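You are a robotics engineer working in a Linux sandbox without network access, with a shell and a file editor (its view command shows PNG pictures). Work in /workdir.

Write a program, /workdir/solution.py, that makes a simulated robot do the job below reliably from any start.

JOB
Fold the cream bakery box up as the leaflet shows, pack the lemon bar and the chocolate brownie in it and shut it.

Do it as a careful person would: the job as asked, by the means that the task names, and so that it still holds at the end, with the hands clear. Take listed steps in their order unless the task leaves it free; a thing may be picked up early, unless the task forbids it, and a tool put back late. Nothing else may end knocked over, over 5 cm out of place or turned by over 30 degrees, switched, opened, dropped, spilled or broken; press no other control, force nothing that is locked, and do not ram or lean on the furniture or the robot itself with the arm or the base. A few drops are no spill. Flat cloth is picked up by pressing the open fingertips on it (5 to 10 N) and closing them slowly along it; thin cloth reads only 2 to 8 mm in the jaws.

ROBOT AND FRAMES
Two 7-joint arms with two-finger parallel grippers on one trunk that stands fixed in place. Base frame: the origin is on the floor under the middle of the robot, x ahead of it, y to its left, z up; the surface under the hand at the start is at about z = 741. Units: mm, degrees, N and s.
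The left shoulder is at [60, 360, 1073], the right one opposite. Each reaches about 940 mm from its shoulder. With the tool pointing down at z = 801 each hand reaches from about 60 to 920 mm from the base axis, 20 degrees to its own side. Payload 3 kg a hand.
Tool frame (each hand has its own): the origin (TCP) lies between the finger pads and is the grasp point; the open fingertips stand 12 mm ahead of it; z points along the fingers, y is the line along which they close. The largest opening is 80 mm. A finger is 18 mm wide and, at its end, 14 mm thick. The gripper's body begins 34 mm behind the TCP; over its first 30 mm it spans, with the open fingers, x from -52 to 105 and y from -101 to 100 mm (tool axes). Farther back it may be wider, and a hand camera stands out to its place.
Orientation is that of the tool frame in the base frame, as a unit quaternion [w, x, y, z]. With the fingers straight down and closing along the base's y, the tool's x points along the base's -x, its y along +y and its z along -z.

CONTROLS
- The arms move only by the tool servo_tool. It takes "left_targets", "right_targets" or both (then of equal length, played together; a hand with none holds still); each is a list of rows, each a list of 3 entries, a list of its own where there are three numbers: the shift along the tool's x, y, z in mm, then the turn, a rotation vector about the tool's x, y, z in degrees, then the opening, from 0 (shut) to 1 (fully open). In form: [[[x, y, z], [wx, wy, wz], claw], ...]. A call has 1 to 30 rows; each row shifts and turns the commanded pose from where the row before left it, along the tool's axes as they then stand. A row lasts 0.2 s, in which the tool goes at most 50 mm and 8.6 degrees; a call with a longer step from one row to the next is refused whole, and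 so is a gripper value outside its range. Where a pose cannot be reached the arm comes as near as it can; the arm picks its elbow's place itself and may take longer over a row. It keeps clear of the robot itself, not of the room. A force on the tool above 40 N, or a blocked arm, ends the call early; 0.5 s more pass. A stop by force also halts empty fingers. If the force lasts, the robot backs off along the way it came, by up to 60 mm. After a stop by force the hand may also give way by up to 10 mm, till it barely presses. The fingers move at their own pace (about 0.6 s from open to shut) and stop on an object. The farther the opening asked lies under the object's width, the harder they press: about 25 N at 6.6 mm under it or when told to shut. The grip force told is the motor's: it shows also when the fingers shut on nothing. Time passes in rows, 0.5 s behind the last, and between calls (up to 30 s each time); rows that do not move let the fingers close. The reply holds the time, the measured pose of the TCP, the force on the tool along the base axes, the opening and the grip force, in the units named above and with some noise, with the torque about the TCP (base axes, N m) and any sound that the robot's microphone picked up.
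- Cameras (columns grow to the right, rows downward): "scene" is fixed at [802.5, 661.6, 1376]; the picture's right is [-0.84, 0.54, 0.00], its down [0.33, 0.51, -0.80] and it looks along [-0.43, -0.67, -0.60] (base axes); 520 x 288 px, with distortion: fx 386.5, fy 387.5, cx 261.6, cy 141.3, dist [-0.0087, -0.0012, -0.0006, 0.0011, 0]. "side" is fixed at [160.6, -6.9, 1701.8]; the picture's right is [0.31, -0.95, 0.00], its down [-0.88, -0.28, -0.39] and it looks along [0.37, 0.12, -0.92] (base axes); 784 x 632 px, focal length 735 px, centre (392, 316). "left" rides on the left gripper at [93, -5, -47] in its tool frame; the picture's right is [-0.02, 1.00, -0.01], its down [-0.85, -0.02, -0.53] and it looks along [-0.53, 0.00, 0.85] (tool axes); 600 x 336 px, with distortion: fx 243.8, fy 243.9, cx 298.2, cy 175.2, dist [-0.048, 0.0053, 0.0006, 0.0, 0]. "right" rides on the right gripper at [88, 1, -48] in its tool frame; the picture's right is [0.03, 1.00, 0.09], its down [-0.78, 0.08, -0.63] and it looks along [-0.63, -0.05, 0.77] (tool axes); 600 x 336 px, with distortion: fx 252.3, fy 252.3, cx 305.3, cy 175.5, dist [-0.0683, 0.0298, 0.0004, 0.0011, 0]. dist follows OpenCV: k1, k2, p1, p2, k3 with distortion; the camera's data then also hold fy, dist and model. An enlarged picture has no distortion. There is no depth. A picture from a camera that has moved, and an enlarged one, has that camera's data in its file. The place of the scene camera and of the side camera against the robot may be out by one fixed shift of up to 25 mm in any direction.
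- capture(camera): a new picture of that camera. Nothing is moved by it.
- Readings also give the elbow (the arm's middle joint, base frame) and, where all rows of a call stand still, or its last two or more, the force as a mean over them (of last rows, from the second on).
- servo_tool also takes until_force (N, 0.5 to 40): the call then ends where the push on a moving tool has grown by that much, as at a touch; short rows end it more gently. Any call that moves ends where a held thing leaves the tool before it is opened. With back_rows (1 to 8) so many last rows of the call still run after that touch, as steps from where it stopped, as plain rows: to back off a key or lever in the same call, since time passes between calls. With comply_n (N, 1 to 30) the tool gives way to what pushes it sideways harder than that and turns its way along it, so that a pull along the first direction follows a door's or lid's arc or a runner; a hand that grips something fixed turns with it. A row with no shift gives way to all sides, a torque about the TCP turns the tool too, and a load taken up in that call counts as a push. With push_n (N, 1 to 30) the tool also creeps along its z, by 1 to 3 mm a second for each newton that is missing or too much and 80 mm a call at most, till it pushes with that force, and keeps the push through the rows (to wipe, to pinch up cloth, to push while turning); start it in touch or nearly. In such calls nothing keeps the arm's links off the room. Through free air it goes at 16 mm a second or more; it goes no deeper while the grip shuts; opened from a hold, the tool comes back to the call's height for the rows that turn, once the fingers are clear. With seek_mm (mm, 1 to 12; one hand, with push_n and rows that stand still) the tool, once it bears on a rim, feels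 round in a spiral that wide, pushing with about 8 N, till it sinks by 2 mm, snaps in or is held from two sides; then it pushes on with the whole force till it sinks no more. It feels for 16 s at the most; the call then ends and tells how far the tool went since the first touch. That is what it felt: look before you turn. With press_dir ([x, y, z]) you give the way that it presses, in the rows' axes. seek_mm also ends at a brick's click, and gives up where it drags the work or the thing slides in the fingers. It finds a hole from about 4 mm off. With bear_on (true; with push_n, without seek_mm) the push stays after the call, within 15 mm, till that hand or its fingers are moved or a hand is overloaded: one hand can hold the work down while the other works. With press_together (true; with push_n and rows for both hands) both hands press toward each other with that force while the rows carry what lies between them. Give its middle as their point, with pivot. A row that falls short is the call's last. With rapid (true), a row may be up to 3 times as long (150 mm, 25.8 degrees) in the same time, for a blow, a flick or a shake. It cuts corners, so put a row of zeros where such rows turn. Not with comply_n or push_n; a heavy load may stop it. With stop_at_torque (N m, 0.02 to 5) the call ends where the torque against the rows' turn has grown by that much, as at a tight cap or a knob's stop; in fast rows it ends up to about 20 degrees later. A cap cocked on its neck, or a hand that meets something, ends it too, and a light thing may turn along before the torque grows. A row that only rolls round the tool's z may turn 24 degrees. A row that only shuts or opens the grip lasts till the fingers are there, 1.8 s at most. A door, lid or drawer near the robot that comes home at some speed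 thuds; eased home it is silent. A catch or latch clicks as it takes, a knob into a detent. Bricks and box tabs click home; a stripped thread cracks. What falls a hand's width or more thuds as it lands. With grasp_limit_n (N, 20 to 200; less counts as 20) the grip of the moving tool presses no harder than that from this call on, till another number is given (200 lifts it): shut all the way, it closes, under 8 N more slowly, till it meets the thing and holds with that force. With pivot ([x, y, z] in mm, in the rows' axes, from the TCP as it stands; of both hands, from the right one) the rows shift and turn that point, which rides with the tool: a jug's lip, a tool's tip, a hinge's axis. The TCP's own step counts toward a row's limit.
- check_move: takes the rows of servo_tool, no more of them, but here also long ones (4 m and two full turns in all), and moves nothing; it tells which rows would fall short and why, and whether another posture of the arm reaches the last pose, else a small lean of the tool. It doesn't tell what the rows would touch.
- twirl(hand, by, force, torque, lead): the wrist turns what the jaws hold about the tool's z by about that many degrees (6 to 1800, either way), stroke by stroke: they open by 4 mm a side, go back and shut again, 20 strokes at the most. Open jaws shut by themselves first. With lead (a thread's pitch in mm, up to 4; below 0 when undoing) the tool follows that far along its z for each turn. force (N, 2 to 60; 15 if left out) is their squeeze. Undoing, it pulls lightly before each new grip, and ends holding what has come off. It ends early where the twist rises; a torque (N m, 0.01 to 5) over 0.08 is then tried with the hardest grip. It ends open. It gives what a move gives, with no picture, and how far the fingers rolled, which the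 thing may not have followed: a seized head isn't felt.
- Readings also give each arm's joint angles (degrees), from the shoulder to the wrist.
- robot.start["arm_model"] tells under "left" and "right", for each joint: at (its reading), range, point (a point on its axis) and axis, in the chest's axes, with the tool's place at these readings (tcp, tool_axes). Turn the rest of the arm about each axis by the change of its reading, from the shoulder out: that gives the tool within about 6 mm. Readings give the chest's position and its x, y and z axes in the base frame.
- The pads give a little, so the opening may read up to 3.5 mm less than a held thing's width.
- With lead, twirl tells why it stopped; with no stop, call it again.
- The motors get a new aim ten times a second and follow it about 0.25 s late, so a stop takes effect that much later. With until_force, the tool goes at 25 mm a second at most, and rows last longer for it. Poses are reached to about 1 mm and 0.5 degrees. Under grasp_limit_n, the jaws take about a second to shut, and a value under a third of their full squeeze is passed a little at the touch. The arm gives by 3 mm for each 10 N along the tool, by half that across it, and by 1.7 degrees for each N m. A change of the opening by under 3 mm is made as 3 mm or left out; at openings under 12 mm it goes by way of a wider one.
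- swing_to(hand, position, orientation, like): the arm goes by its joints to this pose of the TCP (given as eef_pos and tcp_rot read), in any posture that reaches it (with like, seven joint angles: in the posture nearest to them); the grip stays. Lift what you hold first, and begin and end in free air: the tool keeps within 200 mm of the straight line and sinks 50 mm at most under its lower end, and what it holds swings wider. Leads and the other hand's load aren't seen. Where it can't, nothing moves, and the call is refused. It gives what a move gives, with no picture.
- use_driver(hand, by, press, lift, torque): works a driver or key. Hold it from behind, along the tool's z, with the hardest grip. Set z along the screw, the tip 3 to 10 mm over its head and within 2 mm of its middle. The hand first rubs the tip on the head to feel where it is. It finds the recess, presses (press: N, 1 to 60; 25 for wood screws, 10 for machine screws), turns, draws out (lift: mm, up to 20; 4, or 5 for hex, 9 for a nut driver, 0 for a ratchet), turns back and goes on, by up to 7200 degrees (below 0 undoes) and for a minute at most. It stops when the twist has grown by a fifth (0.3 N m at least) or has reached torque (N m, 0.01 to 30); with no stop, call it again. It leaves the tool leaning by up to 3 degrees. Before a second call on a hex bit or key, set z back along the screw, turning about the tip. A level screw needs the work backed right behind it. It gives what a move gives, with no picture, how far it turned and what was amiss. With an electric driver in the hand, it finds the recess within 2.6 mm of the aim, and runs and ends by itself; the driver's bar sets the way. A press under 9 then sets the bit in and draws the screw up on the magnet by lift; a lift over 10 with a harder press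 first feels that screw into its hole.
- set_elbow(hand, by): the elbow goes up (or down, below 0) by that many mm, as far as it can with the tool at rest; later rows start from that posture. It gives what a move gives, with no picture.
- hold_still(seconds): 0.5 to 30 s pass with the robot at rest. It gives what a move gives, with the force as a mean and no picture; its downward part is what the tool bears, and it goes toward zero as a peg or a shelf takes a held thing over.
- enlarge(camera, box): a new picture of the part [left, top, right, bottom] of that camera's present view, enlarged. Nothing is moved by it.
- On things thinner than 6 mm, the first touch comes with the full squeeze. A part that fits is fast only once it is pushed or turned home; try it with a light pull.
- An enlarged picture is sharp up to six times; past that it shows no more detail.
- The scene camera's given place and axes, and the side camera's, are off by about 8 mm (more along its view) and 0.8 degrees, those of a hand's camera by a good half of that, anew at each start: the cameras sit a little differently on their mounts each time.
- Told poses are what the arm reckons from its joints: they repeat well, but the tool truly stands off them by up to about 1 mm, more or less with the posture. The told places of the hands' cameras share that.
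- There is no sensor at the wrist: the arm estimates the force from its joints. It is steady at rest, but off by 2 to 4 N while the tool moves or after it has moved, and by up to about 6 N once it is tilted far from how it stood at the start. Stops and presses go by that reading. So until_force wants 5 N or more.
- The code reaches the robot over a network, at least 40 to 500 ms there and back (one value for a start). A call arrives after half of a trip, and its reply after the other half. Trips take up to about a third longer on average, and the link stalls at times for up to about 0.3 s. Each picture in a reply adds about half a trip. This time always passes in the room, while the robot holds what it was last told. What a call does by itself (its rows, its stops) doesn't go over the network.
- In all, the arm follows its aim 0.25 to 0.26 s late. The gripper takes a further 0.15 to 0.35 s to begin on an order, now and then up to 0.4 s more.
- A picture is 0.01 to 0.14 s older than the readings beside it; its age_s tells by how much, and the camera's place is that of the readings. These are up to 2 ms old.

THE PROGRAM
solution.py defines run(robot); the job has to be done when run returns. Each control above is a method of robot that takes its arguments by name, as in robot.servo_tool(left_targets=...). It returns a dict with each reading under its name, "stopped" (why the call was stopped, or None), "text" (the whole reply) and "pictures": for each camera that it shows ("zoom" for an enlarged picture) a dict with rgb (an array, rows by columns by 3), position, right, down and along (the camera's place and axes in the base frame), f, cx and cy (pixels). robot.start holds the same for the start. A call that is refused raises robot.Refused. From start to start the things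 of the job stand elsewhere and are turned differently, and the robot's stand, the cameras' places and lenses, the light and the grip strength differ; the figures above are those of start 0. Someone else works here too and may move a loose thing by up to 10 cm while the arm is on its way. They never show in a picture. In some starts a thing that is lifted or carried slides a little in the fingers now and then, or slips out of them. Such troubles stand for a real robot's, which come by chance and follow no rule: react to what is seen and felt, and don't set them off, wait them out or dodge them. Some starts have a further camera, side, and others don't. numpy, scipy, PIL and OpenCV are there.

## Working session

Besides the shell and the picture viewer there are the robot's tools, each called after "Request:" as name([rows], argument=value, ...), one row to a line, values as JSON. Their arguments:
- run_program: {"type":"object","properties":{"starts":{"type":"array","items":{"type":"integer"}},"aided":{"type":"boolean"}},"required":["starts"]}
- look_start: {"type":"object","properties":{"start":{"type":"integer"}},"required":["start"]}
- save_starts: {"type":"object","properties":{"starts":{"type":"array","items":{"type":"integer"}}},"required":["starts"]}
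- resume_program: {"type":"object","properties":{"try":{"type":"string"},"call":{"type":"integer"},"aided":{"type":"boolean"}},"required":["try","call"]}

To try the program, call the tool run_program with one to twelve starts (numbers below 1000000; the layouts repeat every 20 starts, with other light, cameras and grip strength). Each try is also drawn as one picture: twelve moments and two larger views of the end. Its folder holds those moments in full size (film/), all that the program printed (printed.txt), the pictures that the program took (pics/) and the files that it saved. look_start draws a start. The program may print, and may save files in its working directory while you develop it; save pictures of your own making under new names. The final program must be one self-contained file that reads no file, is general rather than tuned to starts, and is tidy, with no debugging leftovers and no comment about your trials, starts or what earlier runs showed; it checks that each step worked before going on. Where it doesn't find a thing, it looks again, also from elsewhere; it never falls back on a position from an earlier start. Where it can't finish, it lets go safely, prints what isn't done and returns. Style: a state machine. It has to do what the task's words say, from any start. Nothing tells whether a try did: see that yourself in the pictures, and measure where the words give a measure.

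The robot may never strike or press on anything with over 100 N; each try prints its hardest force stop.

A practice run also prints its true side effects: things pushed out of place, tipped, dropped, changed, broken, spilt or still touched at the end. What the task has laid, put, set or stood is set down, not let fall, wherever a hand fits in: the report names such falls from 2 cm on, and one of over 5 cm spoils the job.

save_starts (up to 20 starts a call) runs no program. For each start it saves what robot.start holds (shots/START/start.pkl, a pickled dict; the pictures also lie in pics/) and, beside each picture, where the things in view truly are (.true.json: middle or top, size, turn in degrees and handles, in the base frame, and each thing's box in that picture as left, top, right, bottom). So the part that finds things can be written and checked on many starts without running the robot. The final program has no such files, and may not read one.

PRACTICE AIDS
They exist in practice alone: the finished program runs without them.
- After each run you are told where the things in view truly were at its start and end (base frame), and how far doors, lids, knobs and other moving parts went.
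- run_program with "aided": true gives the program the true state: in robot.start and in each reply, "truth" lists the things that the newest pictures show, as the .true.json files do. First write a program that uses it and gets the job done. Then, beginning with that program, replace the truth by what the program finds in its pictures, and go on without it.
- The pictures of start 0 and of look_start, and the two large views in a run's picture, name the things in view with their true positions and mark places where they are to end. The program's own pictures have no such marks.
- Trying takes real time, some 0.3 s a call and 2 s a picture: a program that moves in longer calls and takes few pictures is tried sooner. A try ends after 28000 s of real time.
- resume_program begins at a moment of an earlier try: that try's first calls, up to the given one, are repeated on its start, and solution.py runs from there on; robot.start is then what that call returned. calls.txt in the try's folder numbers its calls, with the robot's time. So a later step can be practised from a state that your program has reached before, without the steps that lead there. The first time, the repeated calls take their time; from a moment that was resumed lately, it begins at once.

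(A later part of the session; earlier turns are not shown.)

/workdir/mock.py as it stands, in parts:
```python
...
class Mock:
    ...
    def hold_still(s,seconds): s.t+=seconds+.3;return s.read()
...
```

View /workdir/ends.png

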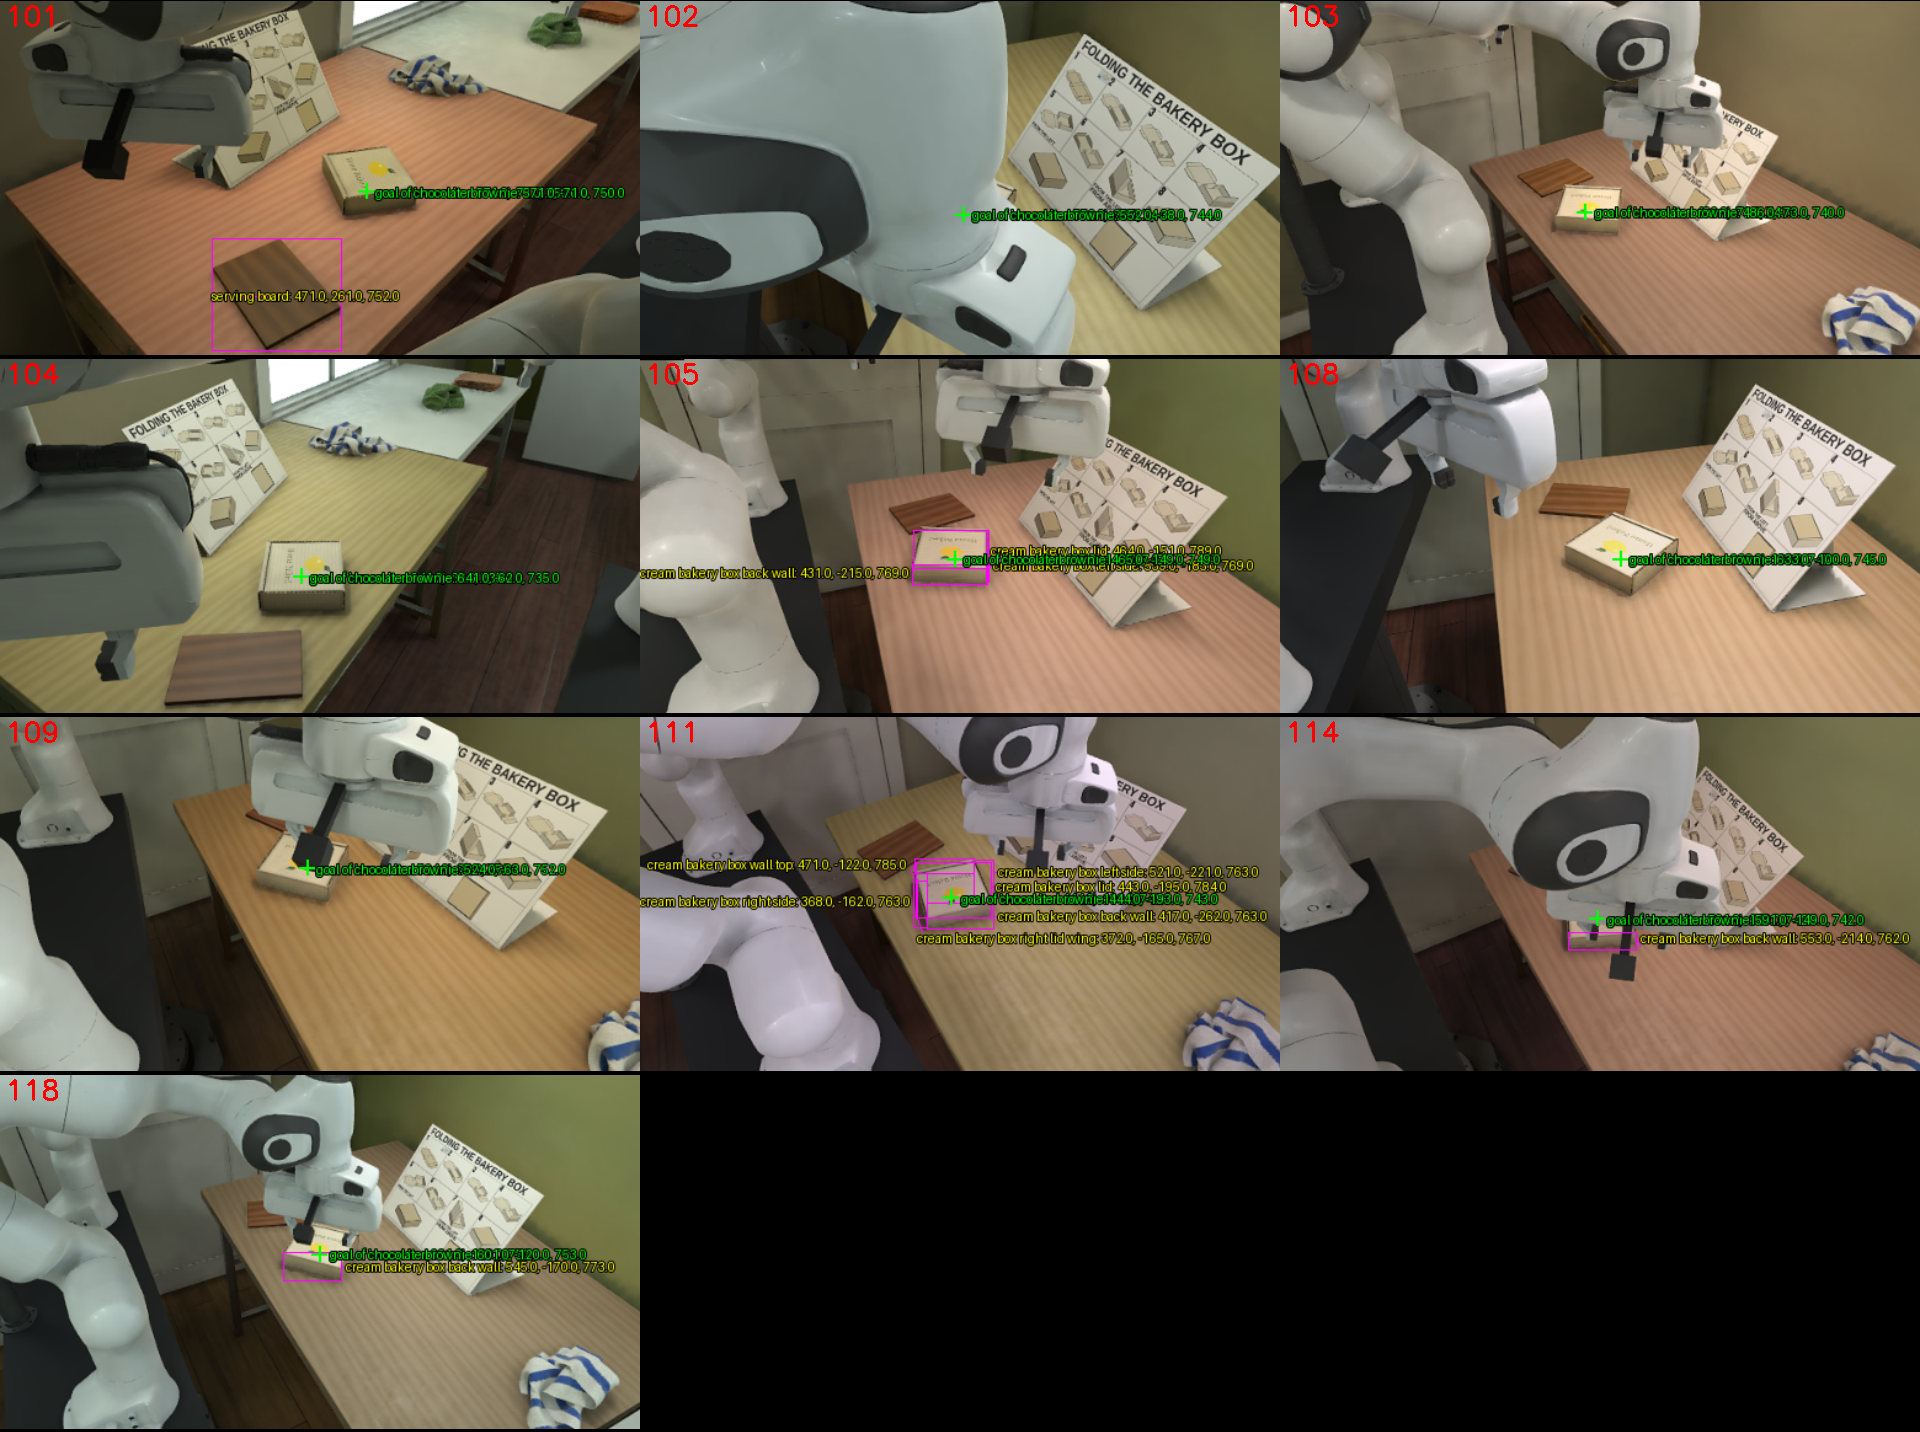

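```bash
cd /workdir && python3 - <<'E'
import cv2,numpy as np,glob
def lab(p,t):
    im=cv2.imread(p); cv2.putText(im,t,(5,25),0,0.8,(0,0,255),2); return im
def grid(ims,n):
    ims=ims+[np.zeros_like(ims[0])]*(-len(ims)%n)
    return np.vstack([np.hstack(ims[i:i+n]) for i in range(0,len(ims),n)])
cv2.imwrite('ends.png',grid([lab(sorted(glob.glob(f'runs/081_start{s}/pics/*_left.png'))[-1],str(s)) for s in (101,102,103,104,105,108,109,111,114,118)],3))
a=[lab(f'runs/081_start103/pics/{n}.png','103 '+n) for n in ('381_left','384_left','403_left','404_right','425_left','428_left')]
b=[lab(f'runs/081_start104/pics/{n}.png','104 '+n) for n in ('414_left','417_left','435_left','436_right','457_left','460_left')]
cv2.imwrite('o.png',grid(a+b,3))
E
awk '$1>=335 && $1<=372' runs/081_start103/calls.txt | tr '\n' ';'; echo; awk '$1>=368 && $1<=398' runs/081_start104/calls.txt | tr '\n' ';'
```

```text
335 751.6 s capture;336 755.1 s servo_tool;337 756.1 s servo_tool;338 757.4 s hold_still;339 758.9 s servo_tool;340 760.7 s hold_still;341 762.0 s hold_still;342 763.3 s hold_still;343 764.6 s hold_still;344 766.0 s servo_tool;345 767.3 s hold_still;346 768.8 s servo_tool;347 770.7 s hold_still;348 771.9 s hold_still;349 773.2 s hold_still;350 774.5 s hold_still;351 777.1 s servo_tool;352 778.3 s servo_tool;353 782.0 s servo_tool;354 782.3 s capture;355 782.7 s capture;356 784.9 s hold_still;357 786.1 s hold_still;358 787.4 s hold_still;359 788.7 s hold_still;360 790.0 s hold_still;361 791.3 s hold_still;362 792.9 s servo_tool;363 794.2 s swing_to;364 796.0 s servo_tool;365 797.3 s hold_still;366 797.5 s capture;367 798.0 s capture;368 799.8 s servo_tool;369 801.1 s hold_still;370 801.4 s capture;371 801.8 s capture;372 806.0 s servo_tool;
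368 734.8 s servo_tool;369 735.9 s hold_still;370 735.9 s capture;371 739.2 s servo_tool;372 739.9 s servo_tool;373 741.0 s hold_still;374 742.3 s servo_tool;375 743.9 s hold_still;376 745.0 s hold_still;377 746.0 s hold_still;378 747.1 s hold_still;379 748.4 s servo_tool;380 749.5 s hold_still;381 750.7 s servo_tool;382 752.3 s hold_still;383 753.4 s hold_still;384 754.5 s hold_still;385 755.5 s hold_still;386 757.7 s servo_tool;387 762.5 s servo_tool;388 762.6 s capture;389 762.7 s capture;390 764.5 s hold_still;391 765.6 s hold_still;392 766.7 s hold_still;393 767.8 s hold_still;394 768.8 s hold_still;395 769.9 s hold_still;396 771.3 s servo_tool;397 773.6 s servo_tool;398 774.7 s hold_still;
```

View /workdir/ends.png

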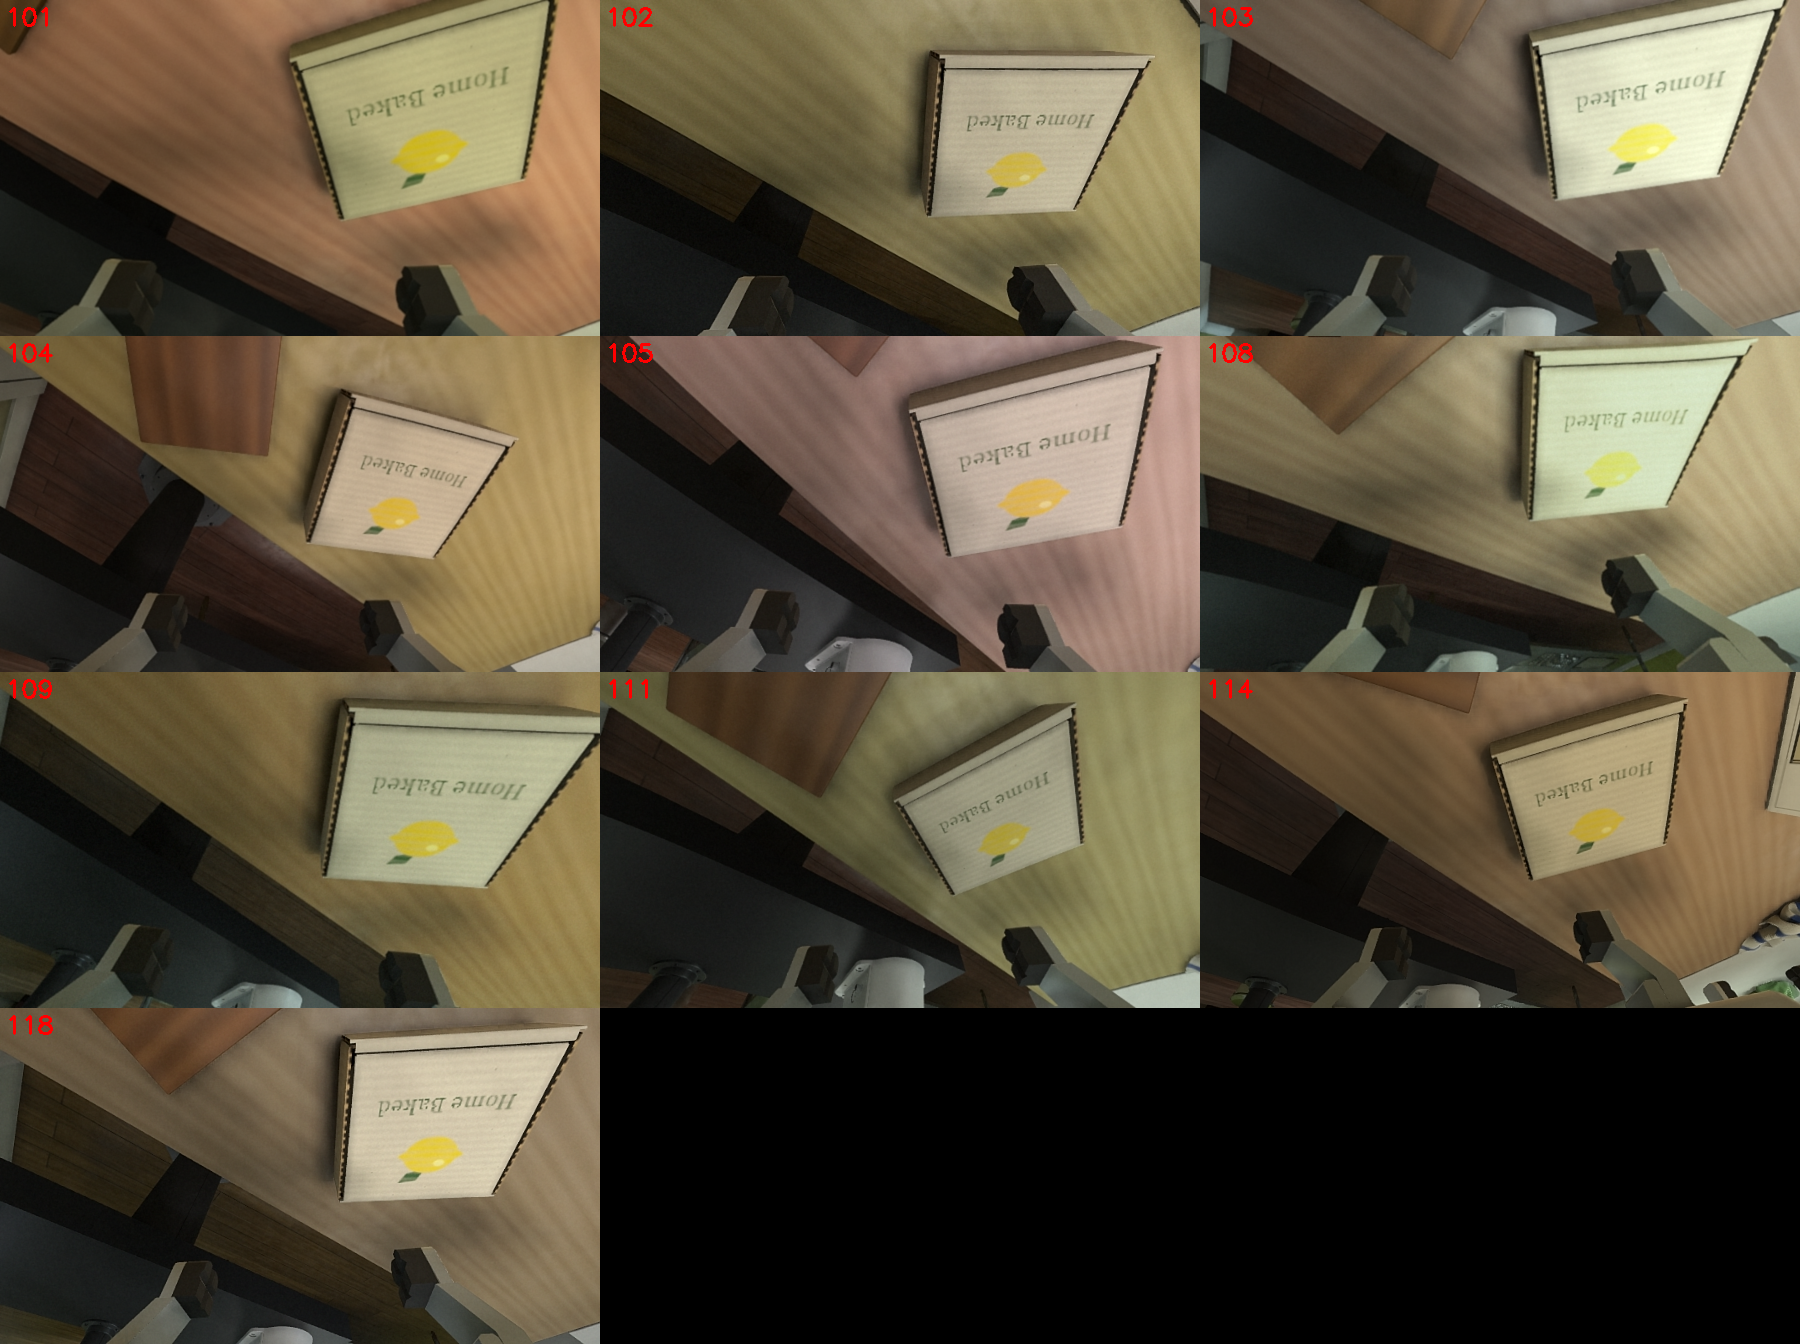

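View /workdir/o.png

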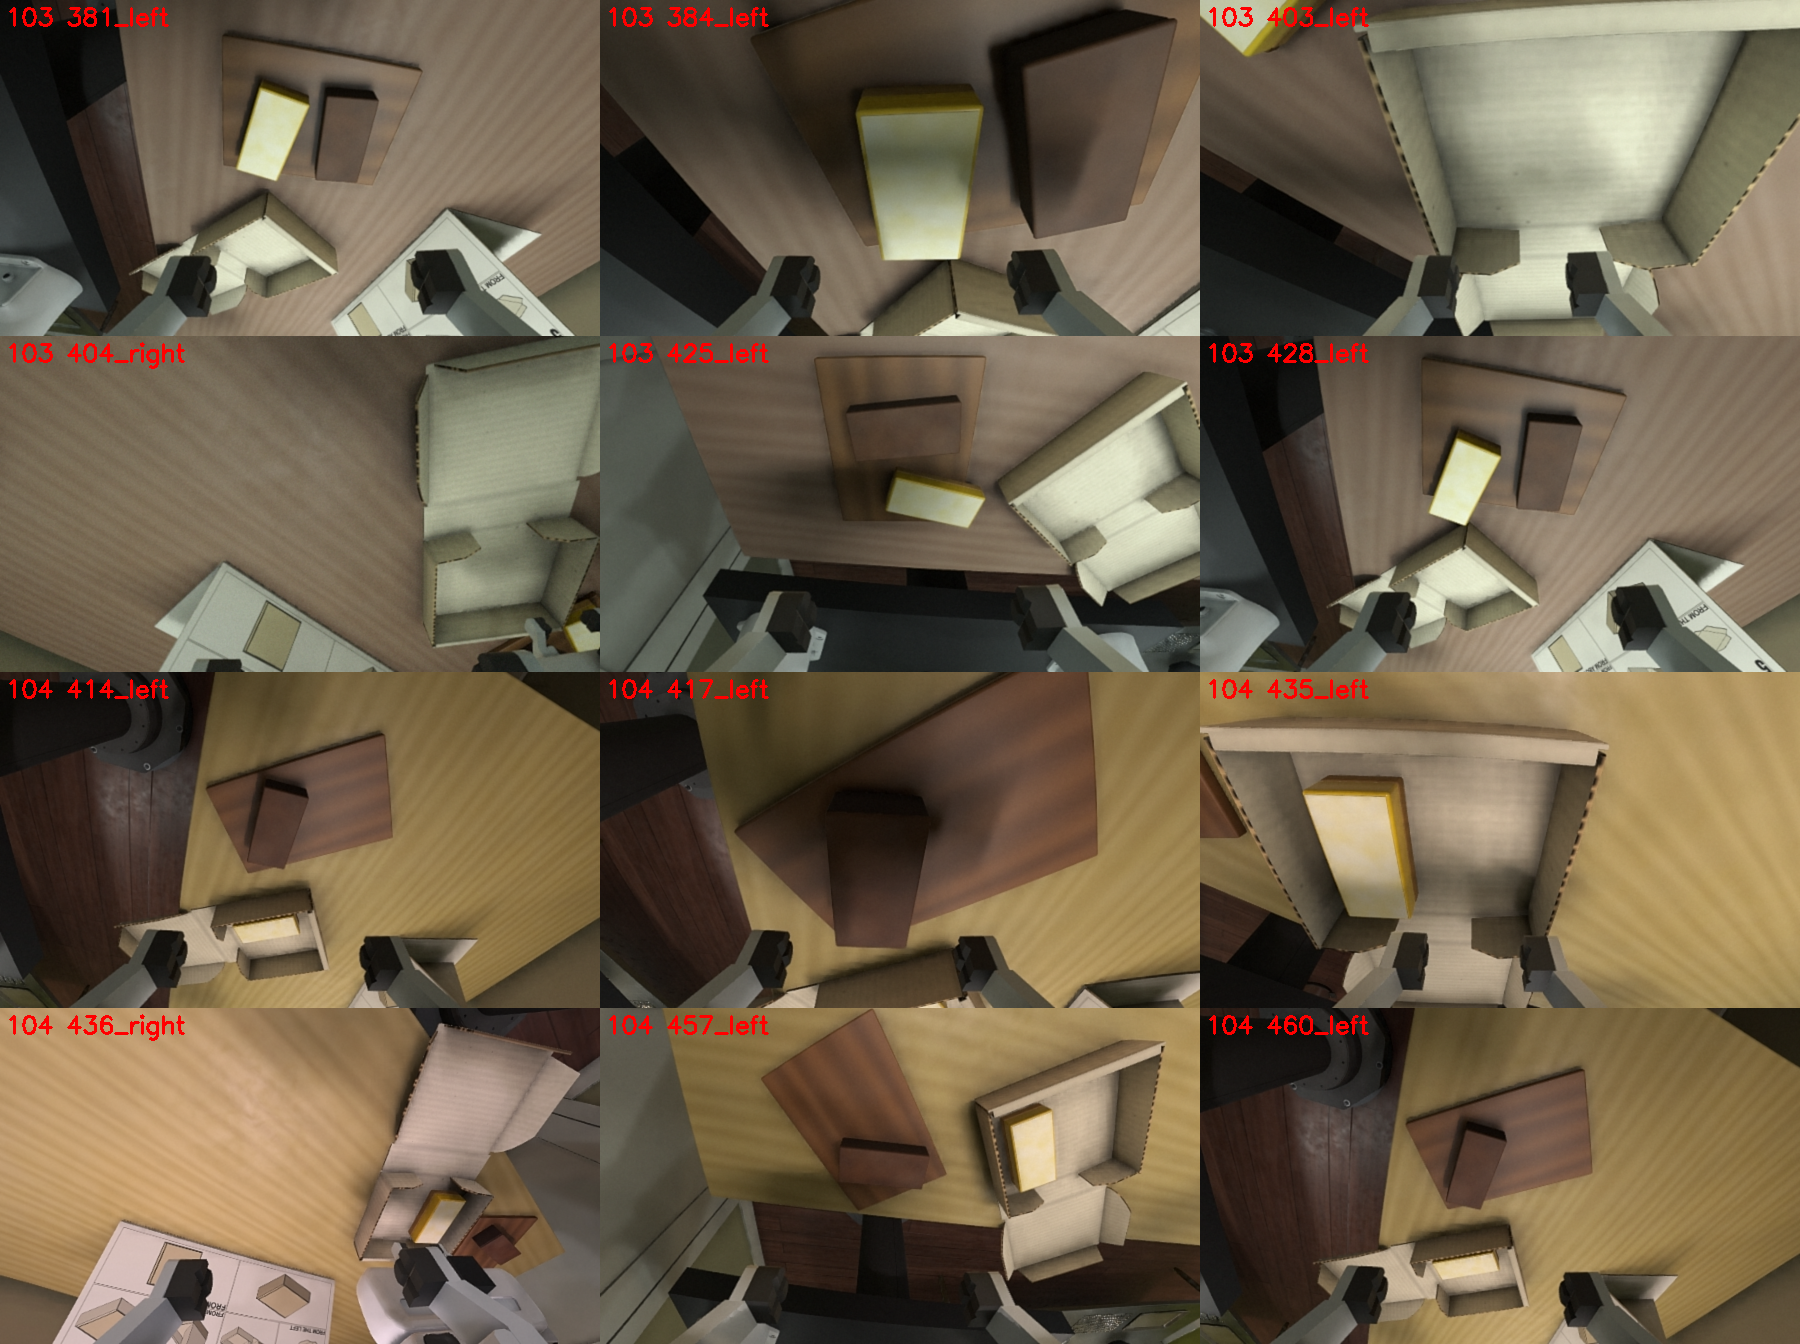

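```bash
cd /workdir; cat gr.py; for r in 075 080; do python3 gr.py $r 2>&1 | tail -45; done
```

```text
18-Plan ideas: keep leaflet order; overfold each flap ~170 so it stands; one-hand pinch lift (finger A presses floor, B on edge, tilt); ears: sweep with a finger + other hand holds;
19: front: lift inner wall edge, grip & raise, push over with inner finger, straddle double wall, close jaws. Unknown: whether lid has a latch.
20-Table near edge x=260..480 (+-6deg); leaflet foot 350..500 behind edge; blank often starts 15mm from board / 30mm from leaflet; towel at x>620,y<-450. => drag blank to ~145 from edge first.
21-One-hand pinch lift: slipped at 10deg, 51N stop on jaw closing under press -> DROPPED.
22-PLAN (two hands): left = NEAR hand (default orientation, camera toward robot), right = FAR hand (yaw 180, camera toward leaflet), both tool y along v, back to back (black box 52 on -x side, camera 105 on +x).
--
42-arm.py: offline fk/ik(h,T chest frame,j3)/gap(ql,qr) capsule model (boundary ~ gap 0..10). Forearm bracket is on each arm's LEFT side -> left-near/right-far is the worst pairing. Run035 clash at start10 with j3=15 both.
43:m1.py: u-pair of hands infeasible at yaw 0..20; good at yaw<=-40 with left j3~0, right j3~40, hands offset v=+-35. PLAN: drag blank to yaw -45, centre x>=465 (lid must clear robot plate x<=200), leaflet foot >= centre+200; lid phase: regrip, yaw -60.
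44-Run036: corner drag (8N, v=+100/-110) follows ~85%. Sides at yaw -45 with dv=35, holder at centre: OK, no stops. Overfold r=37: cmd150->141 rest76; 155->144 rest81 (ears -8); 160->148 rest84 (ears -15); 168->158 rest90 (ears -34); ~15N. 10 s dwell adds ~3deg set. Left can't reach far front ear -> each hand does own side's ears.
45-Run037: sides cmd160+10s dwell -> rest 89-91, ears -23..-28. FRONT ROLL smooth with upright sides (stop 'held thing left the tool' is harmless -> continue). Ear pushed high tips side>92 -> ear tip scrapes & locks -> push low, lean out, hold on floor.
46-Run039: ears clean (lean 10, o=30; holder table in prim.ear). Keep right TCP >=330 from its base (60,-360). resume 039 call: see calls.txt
--
51-Run046: NO latch with flap102/wings 90,97: lid springs to B52 L56. -> wings springy (rest~55), tuck with both hands (right straddles top+far wing, left pushes near wing), flap ~90 with left as shoehorn on wall top.
52:Run047: wings cmd108->53-58, flap cmd162->92. Brownie was elsewhere (moved 68mm) and empty jaws read 1-2N grip force. Squeeze: left must lean back (body hits steep lid). geo.py = hand/lid clearance model
53-Run048/049: fingertip on lid face + tips on wing FACES: loose box squirts/turns 13deg (table mu~0.3). -> push lid with hand BODY, palm on lid corner (vertical force), squeeze wing EDGES with finger outer faces tilt 22.
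54-Run052: WING SQUEEZE WORKS (symmetric palms, o=26, tilt 14, u=71, 20N, L 36->60); wings' friction holds lid at 61 hands-free; box shifts ~6mm -> relocate before flap shoehorn.
55-Run053: tuck() works; lid stays shut by wing friction (no latch, no creep 60 s). WHOLE SEQUENCE FEASIBLE. prim.py = reference mechanics.
--
import sys,glob,re,truth,numpy as np
for a in sys.argv[1:]:
  for d in sorted(glob.glob('runs/'+a+'*')):
    n=int(d.split('start')[1]);W=truth.load(n%20)['lemon bar']['size'][1];o='';F=[];full=''
    for l in open(d+'/log.txt'):
        m=re.search(r'w([\d.]+)/([\d.]+)/([\d.]+)',l)
        if 'raise_lid:12' in l: full=re.findall(r'w([\d.]+)/([\d.]+)/([\d.]+)',l)[-1][2]
        if 'mean_squeeze' in l or 'grip_softly:10' in l: F.append(float(m[3]) if m else 0);wl=m[1] if m else '-';continue
        if F: o+=f'->{wl}@{np.mean(F):.1f}';F=[]
        if 'grip_softly:7' in l: wide=m[2]
        if 'grip_softly:9' in l: o+=f'  [{wide}>{m[2]}] {m[1]}@{m[3]}'
        if 'pack_bar:31' in l and m: o+=' '+''.join(re.findall(r'(lem|cho)=',l))+f' up {m[3]} |'
    print(n,'W',W,'full',full,o)
69 W 50.0 full    [75.9>45.6] 52.9@0.2->45.6@2.5  [76.8>46.5] 52.9@0.0->46.7@1.5  [76.4>46.1] 52.9@0.1->47.0@3.8->50.2@0.0
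70 W 44.0 full 31.2   [71.5>41.2] 44.5@0.7->41.3@1.3  [71.5>40.1] 43.7@4.4->40.0@2.8  [70.6>40.3] 44.2@7.2->40.6@2.7
72 W 45.0 full 37.3   [71.2>40.9] 50.8@0.0->41.2@1.9  [72.1>41.8] 48.1@0.1->41.6@1.6
73 W 52.0 full 42.2   [78.4>48.1] 63.5@0.1->48.3@2.1  [79.2>48.9] 58.5@0.0->49.2@1.2  [79.2>47.8] 67.3@0.0->48.1@2.2
74 W 51.0 full 24.1   [78.2>47.9] 49.3@3.1->48.4@1.3  [78.2>46.8] 48.0@3.3->47.3@2.1  [77.6>47.3] 48.4@3.3->80.1@0.1
76 W 45.0 full 24.2   [72.2>41.9] 42.9@2.7->42.5@1.7  [72.6>42.3] 44.0@6.7->42.2@2.1
77 W 52.0 full 42.7   [78.4>48.1] 60.0@0.1->48.4@2.0  [79.0>48.7] 57.7@0.0->49.0@1.5
78 W 51.0 full 27.5   [77.1>46.8] 49.8@2.5->46.4@2.9  [77.8>47.5] 50.4@7.5->48.1@1.5  [77.8>46.4] 50.4@8.8->46.0@3.4
79 W 48.0 full 39.9   [73.7>43.4] 50.0@0.0->43.8@1.8  [74.9>44.6] 53.5@0.0->43.8@2.4
85 W 48.0 full 29.2   [75.1>44.8] 48.0@8.4->45.2@1.6  [75.7>45.4] 46.4@6.0->44.9@2.2
69 W 50.0 full 34.2   [76.1>45.6] 49.4@10.1->45.4@2.5  [76.9>46.4] 48.6@2.6->46.7@1.7
80 W 46.0 full 29.9   [72.2>41.7] 48.6@0.1->42.4@2.5  [73.2>42.7] 45.9@5.8->43.2@2.0
87 W 50.0 full 34.3   [75.8>45.3] 52.0@0.0->43.6@4.1  [76.2>45.7] 49.7@3.0->46.3@1.8->-@0.0->-@0.0  [76.0>45.5] 48.8@3.9->44.1@3.3
91 W 50.0 full 44.2   [76.7>46.2] 60.4@0.1->46.0@2.6  [76.4>45.9] 60.8@0.2->46.0@2.5
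95 W 47.0 full 28.0   [73.2>42.7] 44.6@9.8->43.6@2.2  [73.6>43.1] 46.4@10.2->43.6@2.1
97 W 52.0 full 41.4   [78.2>47.7] 55.1@0.0->47.0@3.2  [78.4>47.9] 55.3@0.2->47.0@3.4
```

```bash
cd /workdir && cat > solution.py <<'E'
import numpy as np
def show(robot, tag, r):
    t = robot.capture(camera="left").get("truth", [])
    print(tag, r["left_grip_width"], r["left_gripper_force"], r["left_eef_pos"], r.get("stopped"), r["text"].partition("heard:")[2][:40],
          [(x["name"], x.get("middle"), x.get("size")) for x in t if "lemon" in x["name"] or "brownie" in x["name"]])
def run(robot):
    r = robot.start
    show(robot, "start", r)
    o = r["left_grip_width"]
    print([ (lambda r:(r["left_grip_width"], r["left_gripper_force"]))(robot.hold_still(seconds=0.5)) for _ in range(5)])
    show(robot, "later", robot.hold_still(seconds=0.5))
E
```

```text
(no output)
```

Request:
resume_program(try="081_start103", call=351, aided=true)

```text
start 103: the program ran to its end; ended at 786 s after 8 calls; force stops 0; side effects: lemon bar is still touched; picture: runs/082_start103/film.png
truly, at the start (base frame, mm): cream bakery box middle [494.0, -135.0, 738.0], turned -163.0 degrees; lemon bar middle [453.0, 141.0, 759.0], turned 85.0 degrees; cream bakery box inside top [495.0, -137.0, 740.0], turned -163.0 degrees; chocolate brownie middle [527.0, 157.0, 759.0], turned 102.0 degrees; serving board middle [493.0, 158.0, 742.0], turned -83.0 degrees; cream bakery box lid middle [551.0, -318.0, 738.0], turned to 0.0 degrees (shut 90.0, open 0.0); cream bakery box left front ear middle [563.0, -9.0, 738.0], turned to -0.0 degrees (shut 90.0, open 0.0); cream bakery box lid flap middle [577.0, -402.0, 738.0], turned to 0.0 degrees (shut 90.0, open 0.0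); cream bakery box left lid wing middle [641.0, -293.0, 738.0], turned to 0.0 degrees (shut 90.0, open 0.0); cream bakery box back wall middle [523.0, -229.0, 738.0], turned to -0.0 degrees (shut 90.0, open 0.0); cream bakery box right lid wing middle [463.0, -348.0, 738.0], turned to 0.0 degrees (shut 90.0, open 0.0); cream bakery box left back ear middle [621.0, -198.0, 738.0], turned to 0.0 degrees (shut 90.0, open 0.0); cream bakery box right back ear middle [425.0, -259.0, 738.0], turned to 0.0 degrees (shut 90.0, open 0.0); cream bakery box inner wall middle [450.0, 6.0, 738.0], turned to 0.0 degrees (shut 90.0, open 0.0); cream bakery box wall top middle [458.0, -18.0, 738.0], turned to -0.0 degrees (shut 90.0, open 0.0); cream bakery box front wall middle [465.0, -41.0, 738.0], turned to -0.0 degrees (shut 90.0, open 0.0)
truly, at the end (base frame, mm): cream bakery box middle [491.0, -70.0, 738.0], turned 144.0 degrees; lemon bar middle [449.0, 141.0, 812.0], turned 86.0 degrees; cream bakery box inside top [490.0, -71.0, 740.0], turned 144.0 degrees; chocolate brownie middle [527.0, 157.0, 759.0], turned 102.0 degrees; serving board middle [493.0, 158.0, 742.0], turned -83.0 degrees; cream bakery box right front ear middle [490.0, 22.0, 761.0], turned to 89.6 degrees (shut 90.0, open 0.0); cream bakery box right side middle [425.0, -21.0, 760.0], turned to 88.6 degrees (shut 90.0, open 0.0); cream bakery box wall top middle [534.0, -10.0, 782.0], turned to 80.7 degrees (shut 90.0, open 0.0); cream bakery box front wall middle [536.0, -8.0, 760.0], turned to 89.4 degrees (shut 90.0, open 0.0); cream bakery box inner wall middle [532.0, -13.0, 761.0], turned to 98.2 degrees (shut 90.0, open 0.0); cream bakery box left lid wing middle [445.0, -277.0, 752.0],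 turned to 57.0 degrees (shut 90.0, open 0.0); cream bakery box left front ear middle [579.0, -43.0, 761.0], turned to 89.6 degrees (shut 90.0, open 0.0); cream bakery box right back ear middle [400.0, -97.0, 760.0], turned to 84.5 degrees (shut 90.0, open 0.0); cream bakery box left back ear middle [493.0, -165.0, 760.0], turned to 84.9 degrees (shut 90.0, open 0.0); cream bakery box lid flap middle [337.0, -280.0, 755.0], turned to 97.1 degrees (shut 90.0, open 0.0); cream bakery box lid middle [378.0, -224.0, 738.0], turned to 0.0 degrees (shut 90.0, open 0.0)
truly, parts that move: cream bakery box lid turns from 90 (shut) to 0 (open) degrees: 0 at the start, 0 to 0.1 on the way, 0 at the end; cream bakery box left front ear turns from 90 (shut) to 0 (open) degrees: -0 at the start, -31.3 to 163.2 on the way, 89.6 at the end; cream bakery box lid flap turns from 90 (shut) to 0 (open) degrees: 0 at the start, 0 to 162.2 on the way, 97.1 at the end; cream bakery box left lid wing turns from 90 (shut) to 0 (open) degrees: 0 at the start, 0 to 105.7 on the way, 57 at the end; cream bakery box back wall turns from 90 (shut) to 0 (open) degrees: -0 at the start, -0.1 to 0.1 on the way, -0 at the end; cream bakery box right lid wing turns from 90 (shut) to 0 (open) degrees: 0 at the start, 0 to 98.6 on the way, 52.9 at the end; cream bakery box left back ear turns from 90 (shut) to 0 (open) degrees: 0 at the start, -31.2 to 162 on the way, 84.9 at the end; cream bakery box right back ear turns from 90 (shut) to 0 (open) degrees: 0 at the start, -27.9 to 165 on the way, 84.5 at the end
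start 43.8 2.3 [448.9, 141.4, 828.1] None  [('lemon bar', None, [100.0, 48.0, 25.0]), ('chocolate brownie', None, [100.0, 48.0, 25.0])]
[(43.5, 1.8), (43.5, 1.4), (43.5, 1.3), (43.5, 0.9), (43.5, 2.0)]
later 43.5 1.5 [448.9, 141.4, 828.0] None  [('lemon bar', None, [100.0, 48.0, 25.0]), ('chocolate brownie', None, [100.0, 48.0, 25.0])]
```

Request:
resume_program(try="081_start104", call=386, aided=true)

```text
start 104: the program ran to its end; ended at 764 s after 8 calls; force stops 0; side effects: chocolate brownie was let fall 4 cm into its place; picture: runs/083_start104/film.png
truly, at the start (base frame, mm): cream bakery box middle [657.0, -197.0, 734.0], turned -168.0 degrees; lemon bar middle [627.0, 179.0, 756.0], turned -96.0 degrees; cream bakery box inside top [658.0, -199.0, 735.0], turned -168.0 degrees; chocolate brownie middle [561.0, 142.0, 756.0], turned 98.0 degrees; cream bakery box right back ear middle [577.0, -314.0, 734.0], turned to 0.0 degrees (shut 90.0, open 0.0); cream bakery box right side middle [556.0, -219.0, 734.0], turned to 0.0 degrees (shut 90.0, open 0.0); cream bakery box back wall middle [678.0, -293.0, 734.0], turned to -0.0 degrees (shut 90.0, open 0.0); cream bakery box right lid wing middle [607.0, -406.0, 734.0], turned to 0.0 degrees (shut 90.0, open 0.0); cream bakery box right front ear middle [535.0, -121.0, 734.0], turned to -0.0 degrees (shut 90.0, open 0.0); cream bakery box lid middle [698.0, -384.0, 734.0], turned to 0.0 degrees (shut 90.0, open 0.0); cream bakery box front wall middle [636.0, -101.0, 734.0], turned to -0.0 degrees (shut 90.0, open 0.0); cream bakery box wall top middle [631.0, -77.0, 734.0], turned to -0.0 degrees (shut 90.0, open 0.0); serving board middle [591.0, 163.0, 737.0],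 turned -49.0 degrees; cream bakery box left back ear middle [778.0, -270.0, 734.0], turned to 0.0 degrees (shut 90.0, open 0.0); cream bakery box left side middle [758.0, -175.0, 734.0], turned to 0.0 degrees (shut 90.0, open 0.0); cream bakery box inner wall middle [626.0, -53.0, 734.0], turned to 0.0 degrees (shut 90.0, open 0.0)
truly, at the end (base frame, mm): cream bakery box middle [642.0, -60.0, 734.0], turned 128.0 degrees; lemon bar middle [618.0, -33.0, 749.0], turned -142.0 degrees; cream bakery box inside top [641.0, -61.0, 735.0], turned 128.0 degrees; chocolate brownie middle [549.0, 141.0, 756.0], turned 97.0 degrees; serving board middle [591.0, 163.0, 737.0], turned -49.0 degrees; cream bakery box right side middle [592.0, 5.0, 756.0], turned to 88.6 degrees (shut 90.0, open 0.0); cream bakery box right front ear middle [667.0, 28.0, 756.0], turned to 89.6 degrees (shut 90.0, open 0.0); cream bakery box right back ear middle [548.0, -60.0, 756.0], turned to 85.4 degrees (shut 90.0, open 0.0); cream bakery box wall top middle [701.0, -15.0, 778.0], turned to 80.7 degrees (shut 90.0, open 0.0); cream bakery box inner wall middle [698.0, -17.0, 757.0], turned to 98.2 degrees (shut 90.0, open 0.0); cream bakery box front wall middle [703.0, -13.0, 756.0], turned to 89.4 degrees (shut 90.0, open 0.0); cream bakery box left lid wing middle [541.0, -246.0, 747.0], turned to 55.3 degrees (shut 90.0, open 0.0); cream bakery box left front ear middle [734.0, -59.0, 756.0], turned to 89.6 degrees (shut 90.0, open 0.0); cream bakery box left back ear middle [618.0, -152.0, 756.0], turned to 84.5 degrees (shut 90.0, open 0.0); cream bakery box back wall middle [564.0, -120.0, 734.0], turned to 0.0 degrees (shut 90.0, open 0.0); cream bakery box right lid wing middle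 [435.0, -109.0, 747.0], turned to 51.8 degrees (shut 90.0, open 0.0)
truly, parts that move: cream bakery box right back ear turns from 90 (shut) to 0 (open) degrees: 0 at the start, -22.3 to 164.2 on the way, 85.4 at the end; cream bakery box right side turns from 90 (shut) to 0 (open) degrees: 0 at the start, 0 to 143.9 on the way, 88.6 at the end; cream bakery box back wall turns from 90 (shut) to 0 (open) degrees: -0 at the start, -0 to -0 on the way, 0 at the end; cream bakery box right lid wing turns from 90 (shut) to 0 (open) degrees: 0 at the start, 0 to 98 on the way, 51.8 at the end; cream bakery box right front ear turns from 90 (shut) to 0 (open) degrees: -0 at the start, -22.3 to 164.6 on the way, 89.6 at the end; cream bakery box lid turns from 90 (shut) to 0 (open) degrees: 0 at the start, 0 to 0.1 on the way, -0 at the end; cream bakery box front wall turns from 90 (shut) to 0 (open) degrees: -0 at the start, -0.1 to 90.9 on the way, 89.4 at the end; cream bakery box wall top turns from 90 (shut) to 0 (open) degrees: -0 at the start, -0.1 to 93.4 on the way, 80.7 at the end
start 42.2 1.2 [561.5, 142.7, 823.6] None  [('lemon bar', None, [98.0, 47.0, 28.0]), ('chocolate brownie', None, [98.0, 47.0, 28.0])]
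[(42.0, 0.1), (42.0, 0.0), (42.0, 0.1), (42.0, 0.1), (42.0, 0.1)]
later 42.0 0.1 [561.6, 142.6, 823.9] None  [('lemon bar', None, [98.0, 47.0, 28.0]), ('chocolate brownie', None, [98.0, 47.0, 28.0])]
```

Request:
resume_program(try="081_start103", call=350, aided=true)

```text
start 103: the program ran to its end; ended at 783 s after 8 calls; force stops 0; side effects: lemon bar is still touched; picture: runs/084_start103/film.png
truly, at the start (base frame, mm): cream bakery box middle [494.0, -135.0, 738.0], turned -163.0 degrees; lemon bar middle [453.0, 141.0, 759.0], turned 85.0 degrees; cream bakery box inside top [495.0, -137.0, 740.0], turned -163.0 degrees; chocolate brownie middle [527.0, 157.0, 759.0], turned 102.0 degrees; serving board middle [493.0, 158.0, 742.0], turned -83.0 degrees; cream bakery box lid middle [551.0, -318.0, 738.0], turned to 0.0 degrees (shut 90.0, open 0.0); cream bakery box left front ear middle [563.0, -9.0, 738.0], turned to -0.0 degrees (shut 90.0, open 0.0); cream bakery box lid flap middle [577.0, -402.0, 738.0], turned to 0.0 degrees (shut 90.0, open 0.0); cream bakery box left lid wing middle [641.0, -293.0, 738.0], turned to 0.0 degrees (shut 90.0, open 0.0); cream bakery box back wall middle [523.0, -229.0, 738.0], turned to -0.0 degrees (shut 90.0, open 0.0); cream bakery box right lid wing middle [463.0, -348.0, 738.0], turned to 0.0 degrees (shut 90.0, open 0.0); cream bakery box left back ear middle [621.0, -198.0, 738.0], turned to 0.0 degrees (shut 90.0, open 0.0); cream bakery box right back ear middle [425.0, -259.0, 738.0], turned to 0.0 degrees (shut 90.0, open 0.0); cream bakery box inner wall middle [450.0, 6.0, 738.0], turned to 0.0 degrees (shut 90.0, open 0.0); cream bakery box wall top middle [458.0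, -18.0, 738.0], turned to -0.0 degrees (shut 90.0, open 0.0); cream bakery box front wall middle [465.0, -41.0, 738.0], turned to -0.0 degrees (shut 90.0, open 0.0)
truly, at the end (base frame, mm): cream bakery box middle [491.0, -70.0, 738.0], turned 144.0 degrees; lemon bar middle [449.0, 141.0, 759.0], turned 86.0 degrees; cream bakery box inside top [490.0, -71.0, 740.0], turned 144.0 degrees; chocolate brownie middle [527.0, 157.0, 759.0], turned 102.0 degrees; serving board middle [493.0, 158.0, 742.0], turned -83.0 degrees; cream bakery box right front ear middle [490.0, 22.0, 761.0], turned to 89.6 degrees (shut 90.0, open 0.0); cream bakery box right side middle [425.0, -21.0, 760.0], turned to 88.6 degrees (shut 90.0, open 0.0); cream bakery box front wall middle [536.0, -8.0, 760.0], turned to 89.4 degrees (shut 90.0, open 0.0); cream bakery box wall top middle [534.0, -10.0, 782.0], turned to 80.7 degrees (shut 90.0, open 0.0); cream bakery box inner wall middle [532.0, -13.0, 761.0], turned to 98.2 degrees (shut 90.0, open 0.0); cream bakery box left front ear middle [579.0, -43.0, 761.0], turned to 89.6 degrees (shut 90.0, open 0.0); cream bakery box left lid wing middle [445.0, -277.0, 752.0], turned to 57.0 degrees (shut 90.0, open 0.0); cream bakery box right back ear middle [400.0, -97.0, 760.0], turned to 84.5 degrees (shut 90.0, open 0.0); cream bakery box left back ear middle [493.0, -165.0, 760.0], turned to 84.9 degrees (shut 90.0, open 0.0); cream bakery box lid flap middle [337.0, -280.0, 755.0], turned to 97.1 degrees (shut 90.0, open 0.0); cream bakery box left side middle [557.0, -118.0, 760.0], turned to 88.6 degrees (shut 90.0, open 0.0)
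truly, parts that move: cream bakery box lid turns from 90 (shut) to 0 (open) degrees: 0 at the start, 0 to 0.1 on the way, 0 at the end; cream bakery box left front ear turns from 90 (shut) to 0 (open) degrees: -0 at the start, -31.3 to 163.2 on the way, 89.6 at the end; cream bakery box lid flap turns from 90 (shut) to 0 (open) degrees: 0 at the start, 0 to 162.2 on the way, 97.1 at the end; cream bakery box left lid wing turns from 90 (shut) to 0 (open) degrees: 0 at the start, 0 to 105.7 on the way, 57 at the end; cream bakery box back wall turns from 90 (shut) to 0 (open) degrees: -0 at the start, -0.1 to 0.1 on the way, -0 at the end; cream bakery box right lid wing turns from 90 (shut) to 0 (open) degrees: 0 at the start, 0 to 98.6 on the way, 52.9 at the end; cream bakery box left back ear turns from 90 (shut) to 0 (open) degrees: 0 at the start, -31.2 to 162 on the way, 84.9 at the end; cream bakery box right back ear turns from 90 (shut) to 0 (open) degrees: 0 at the start, -27.9 to 165 on the way, 84.5 at the end
start 43.5 1.7 [449.1, 141.4, 766.2] None  [('lemon bar', None, [100.0, 48.0, 25.0]), ('chocolate brownie', None, [100.0, 48.0, 25.0])]
[(43.5, 1.6), (43.5, 1.9), (43.5, 1.8), (43.5, 1.6), (43.5, 1.4)]
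later 43.5 1.5 [449.1, 141.4, 766.2] None  [('lemon bar', None, [100.0, 48.0, 25.0]), ('chocolate brownie', None, [100.0, 48.0, 25.0])]
```

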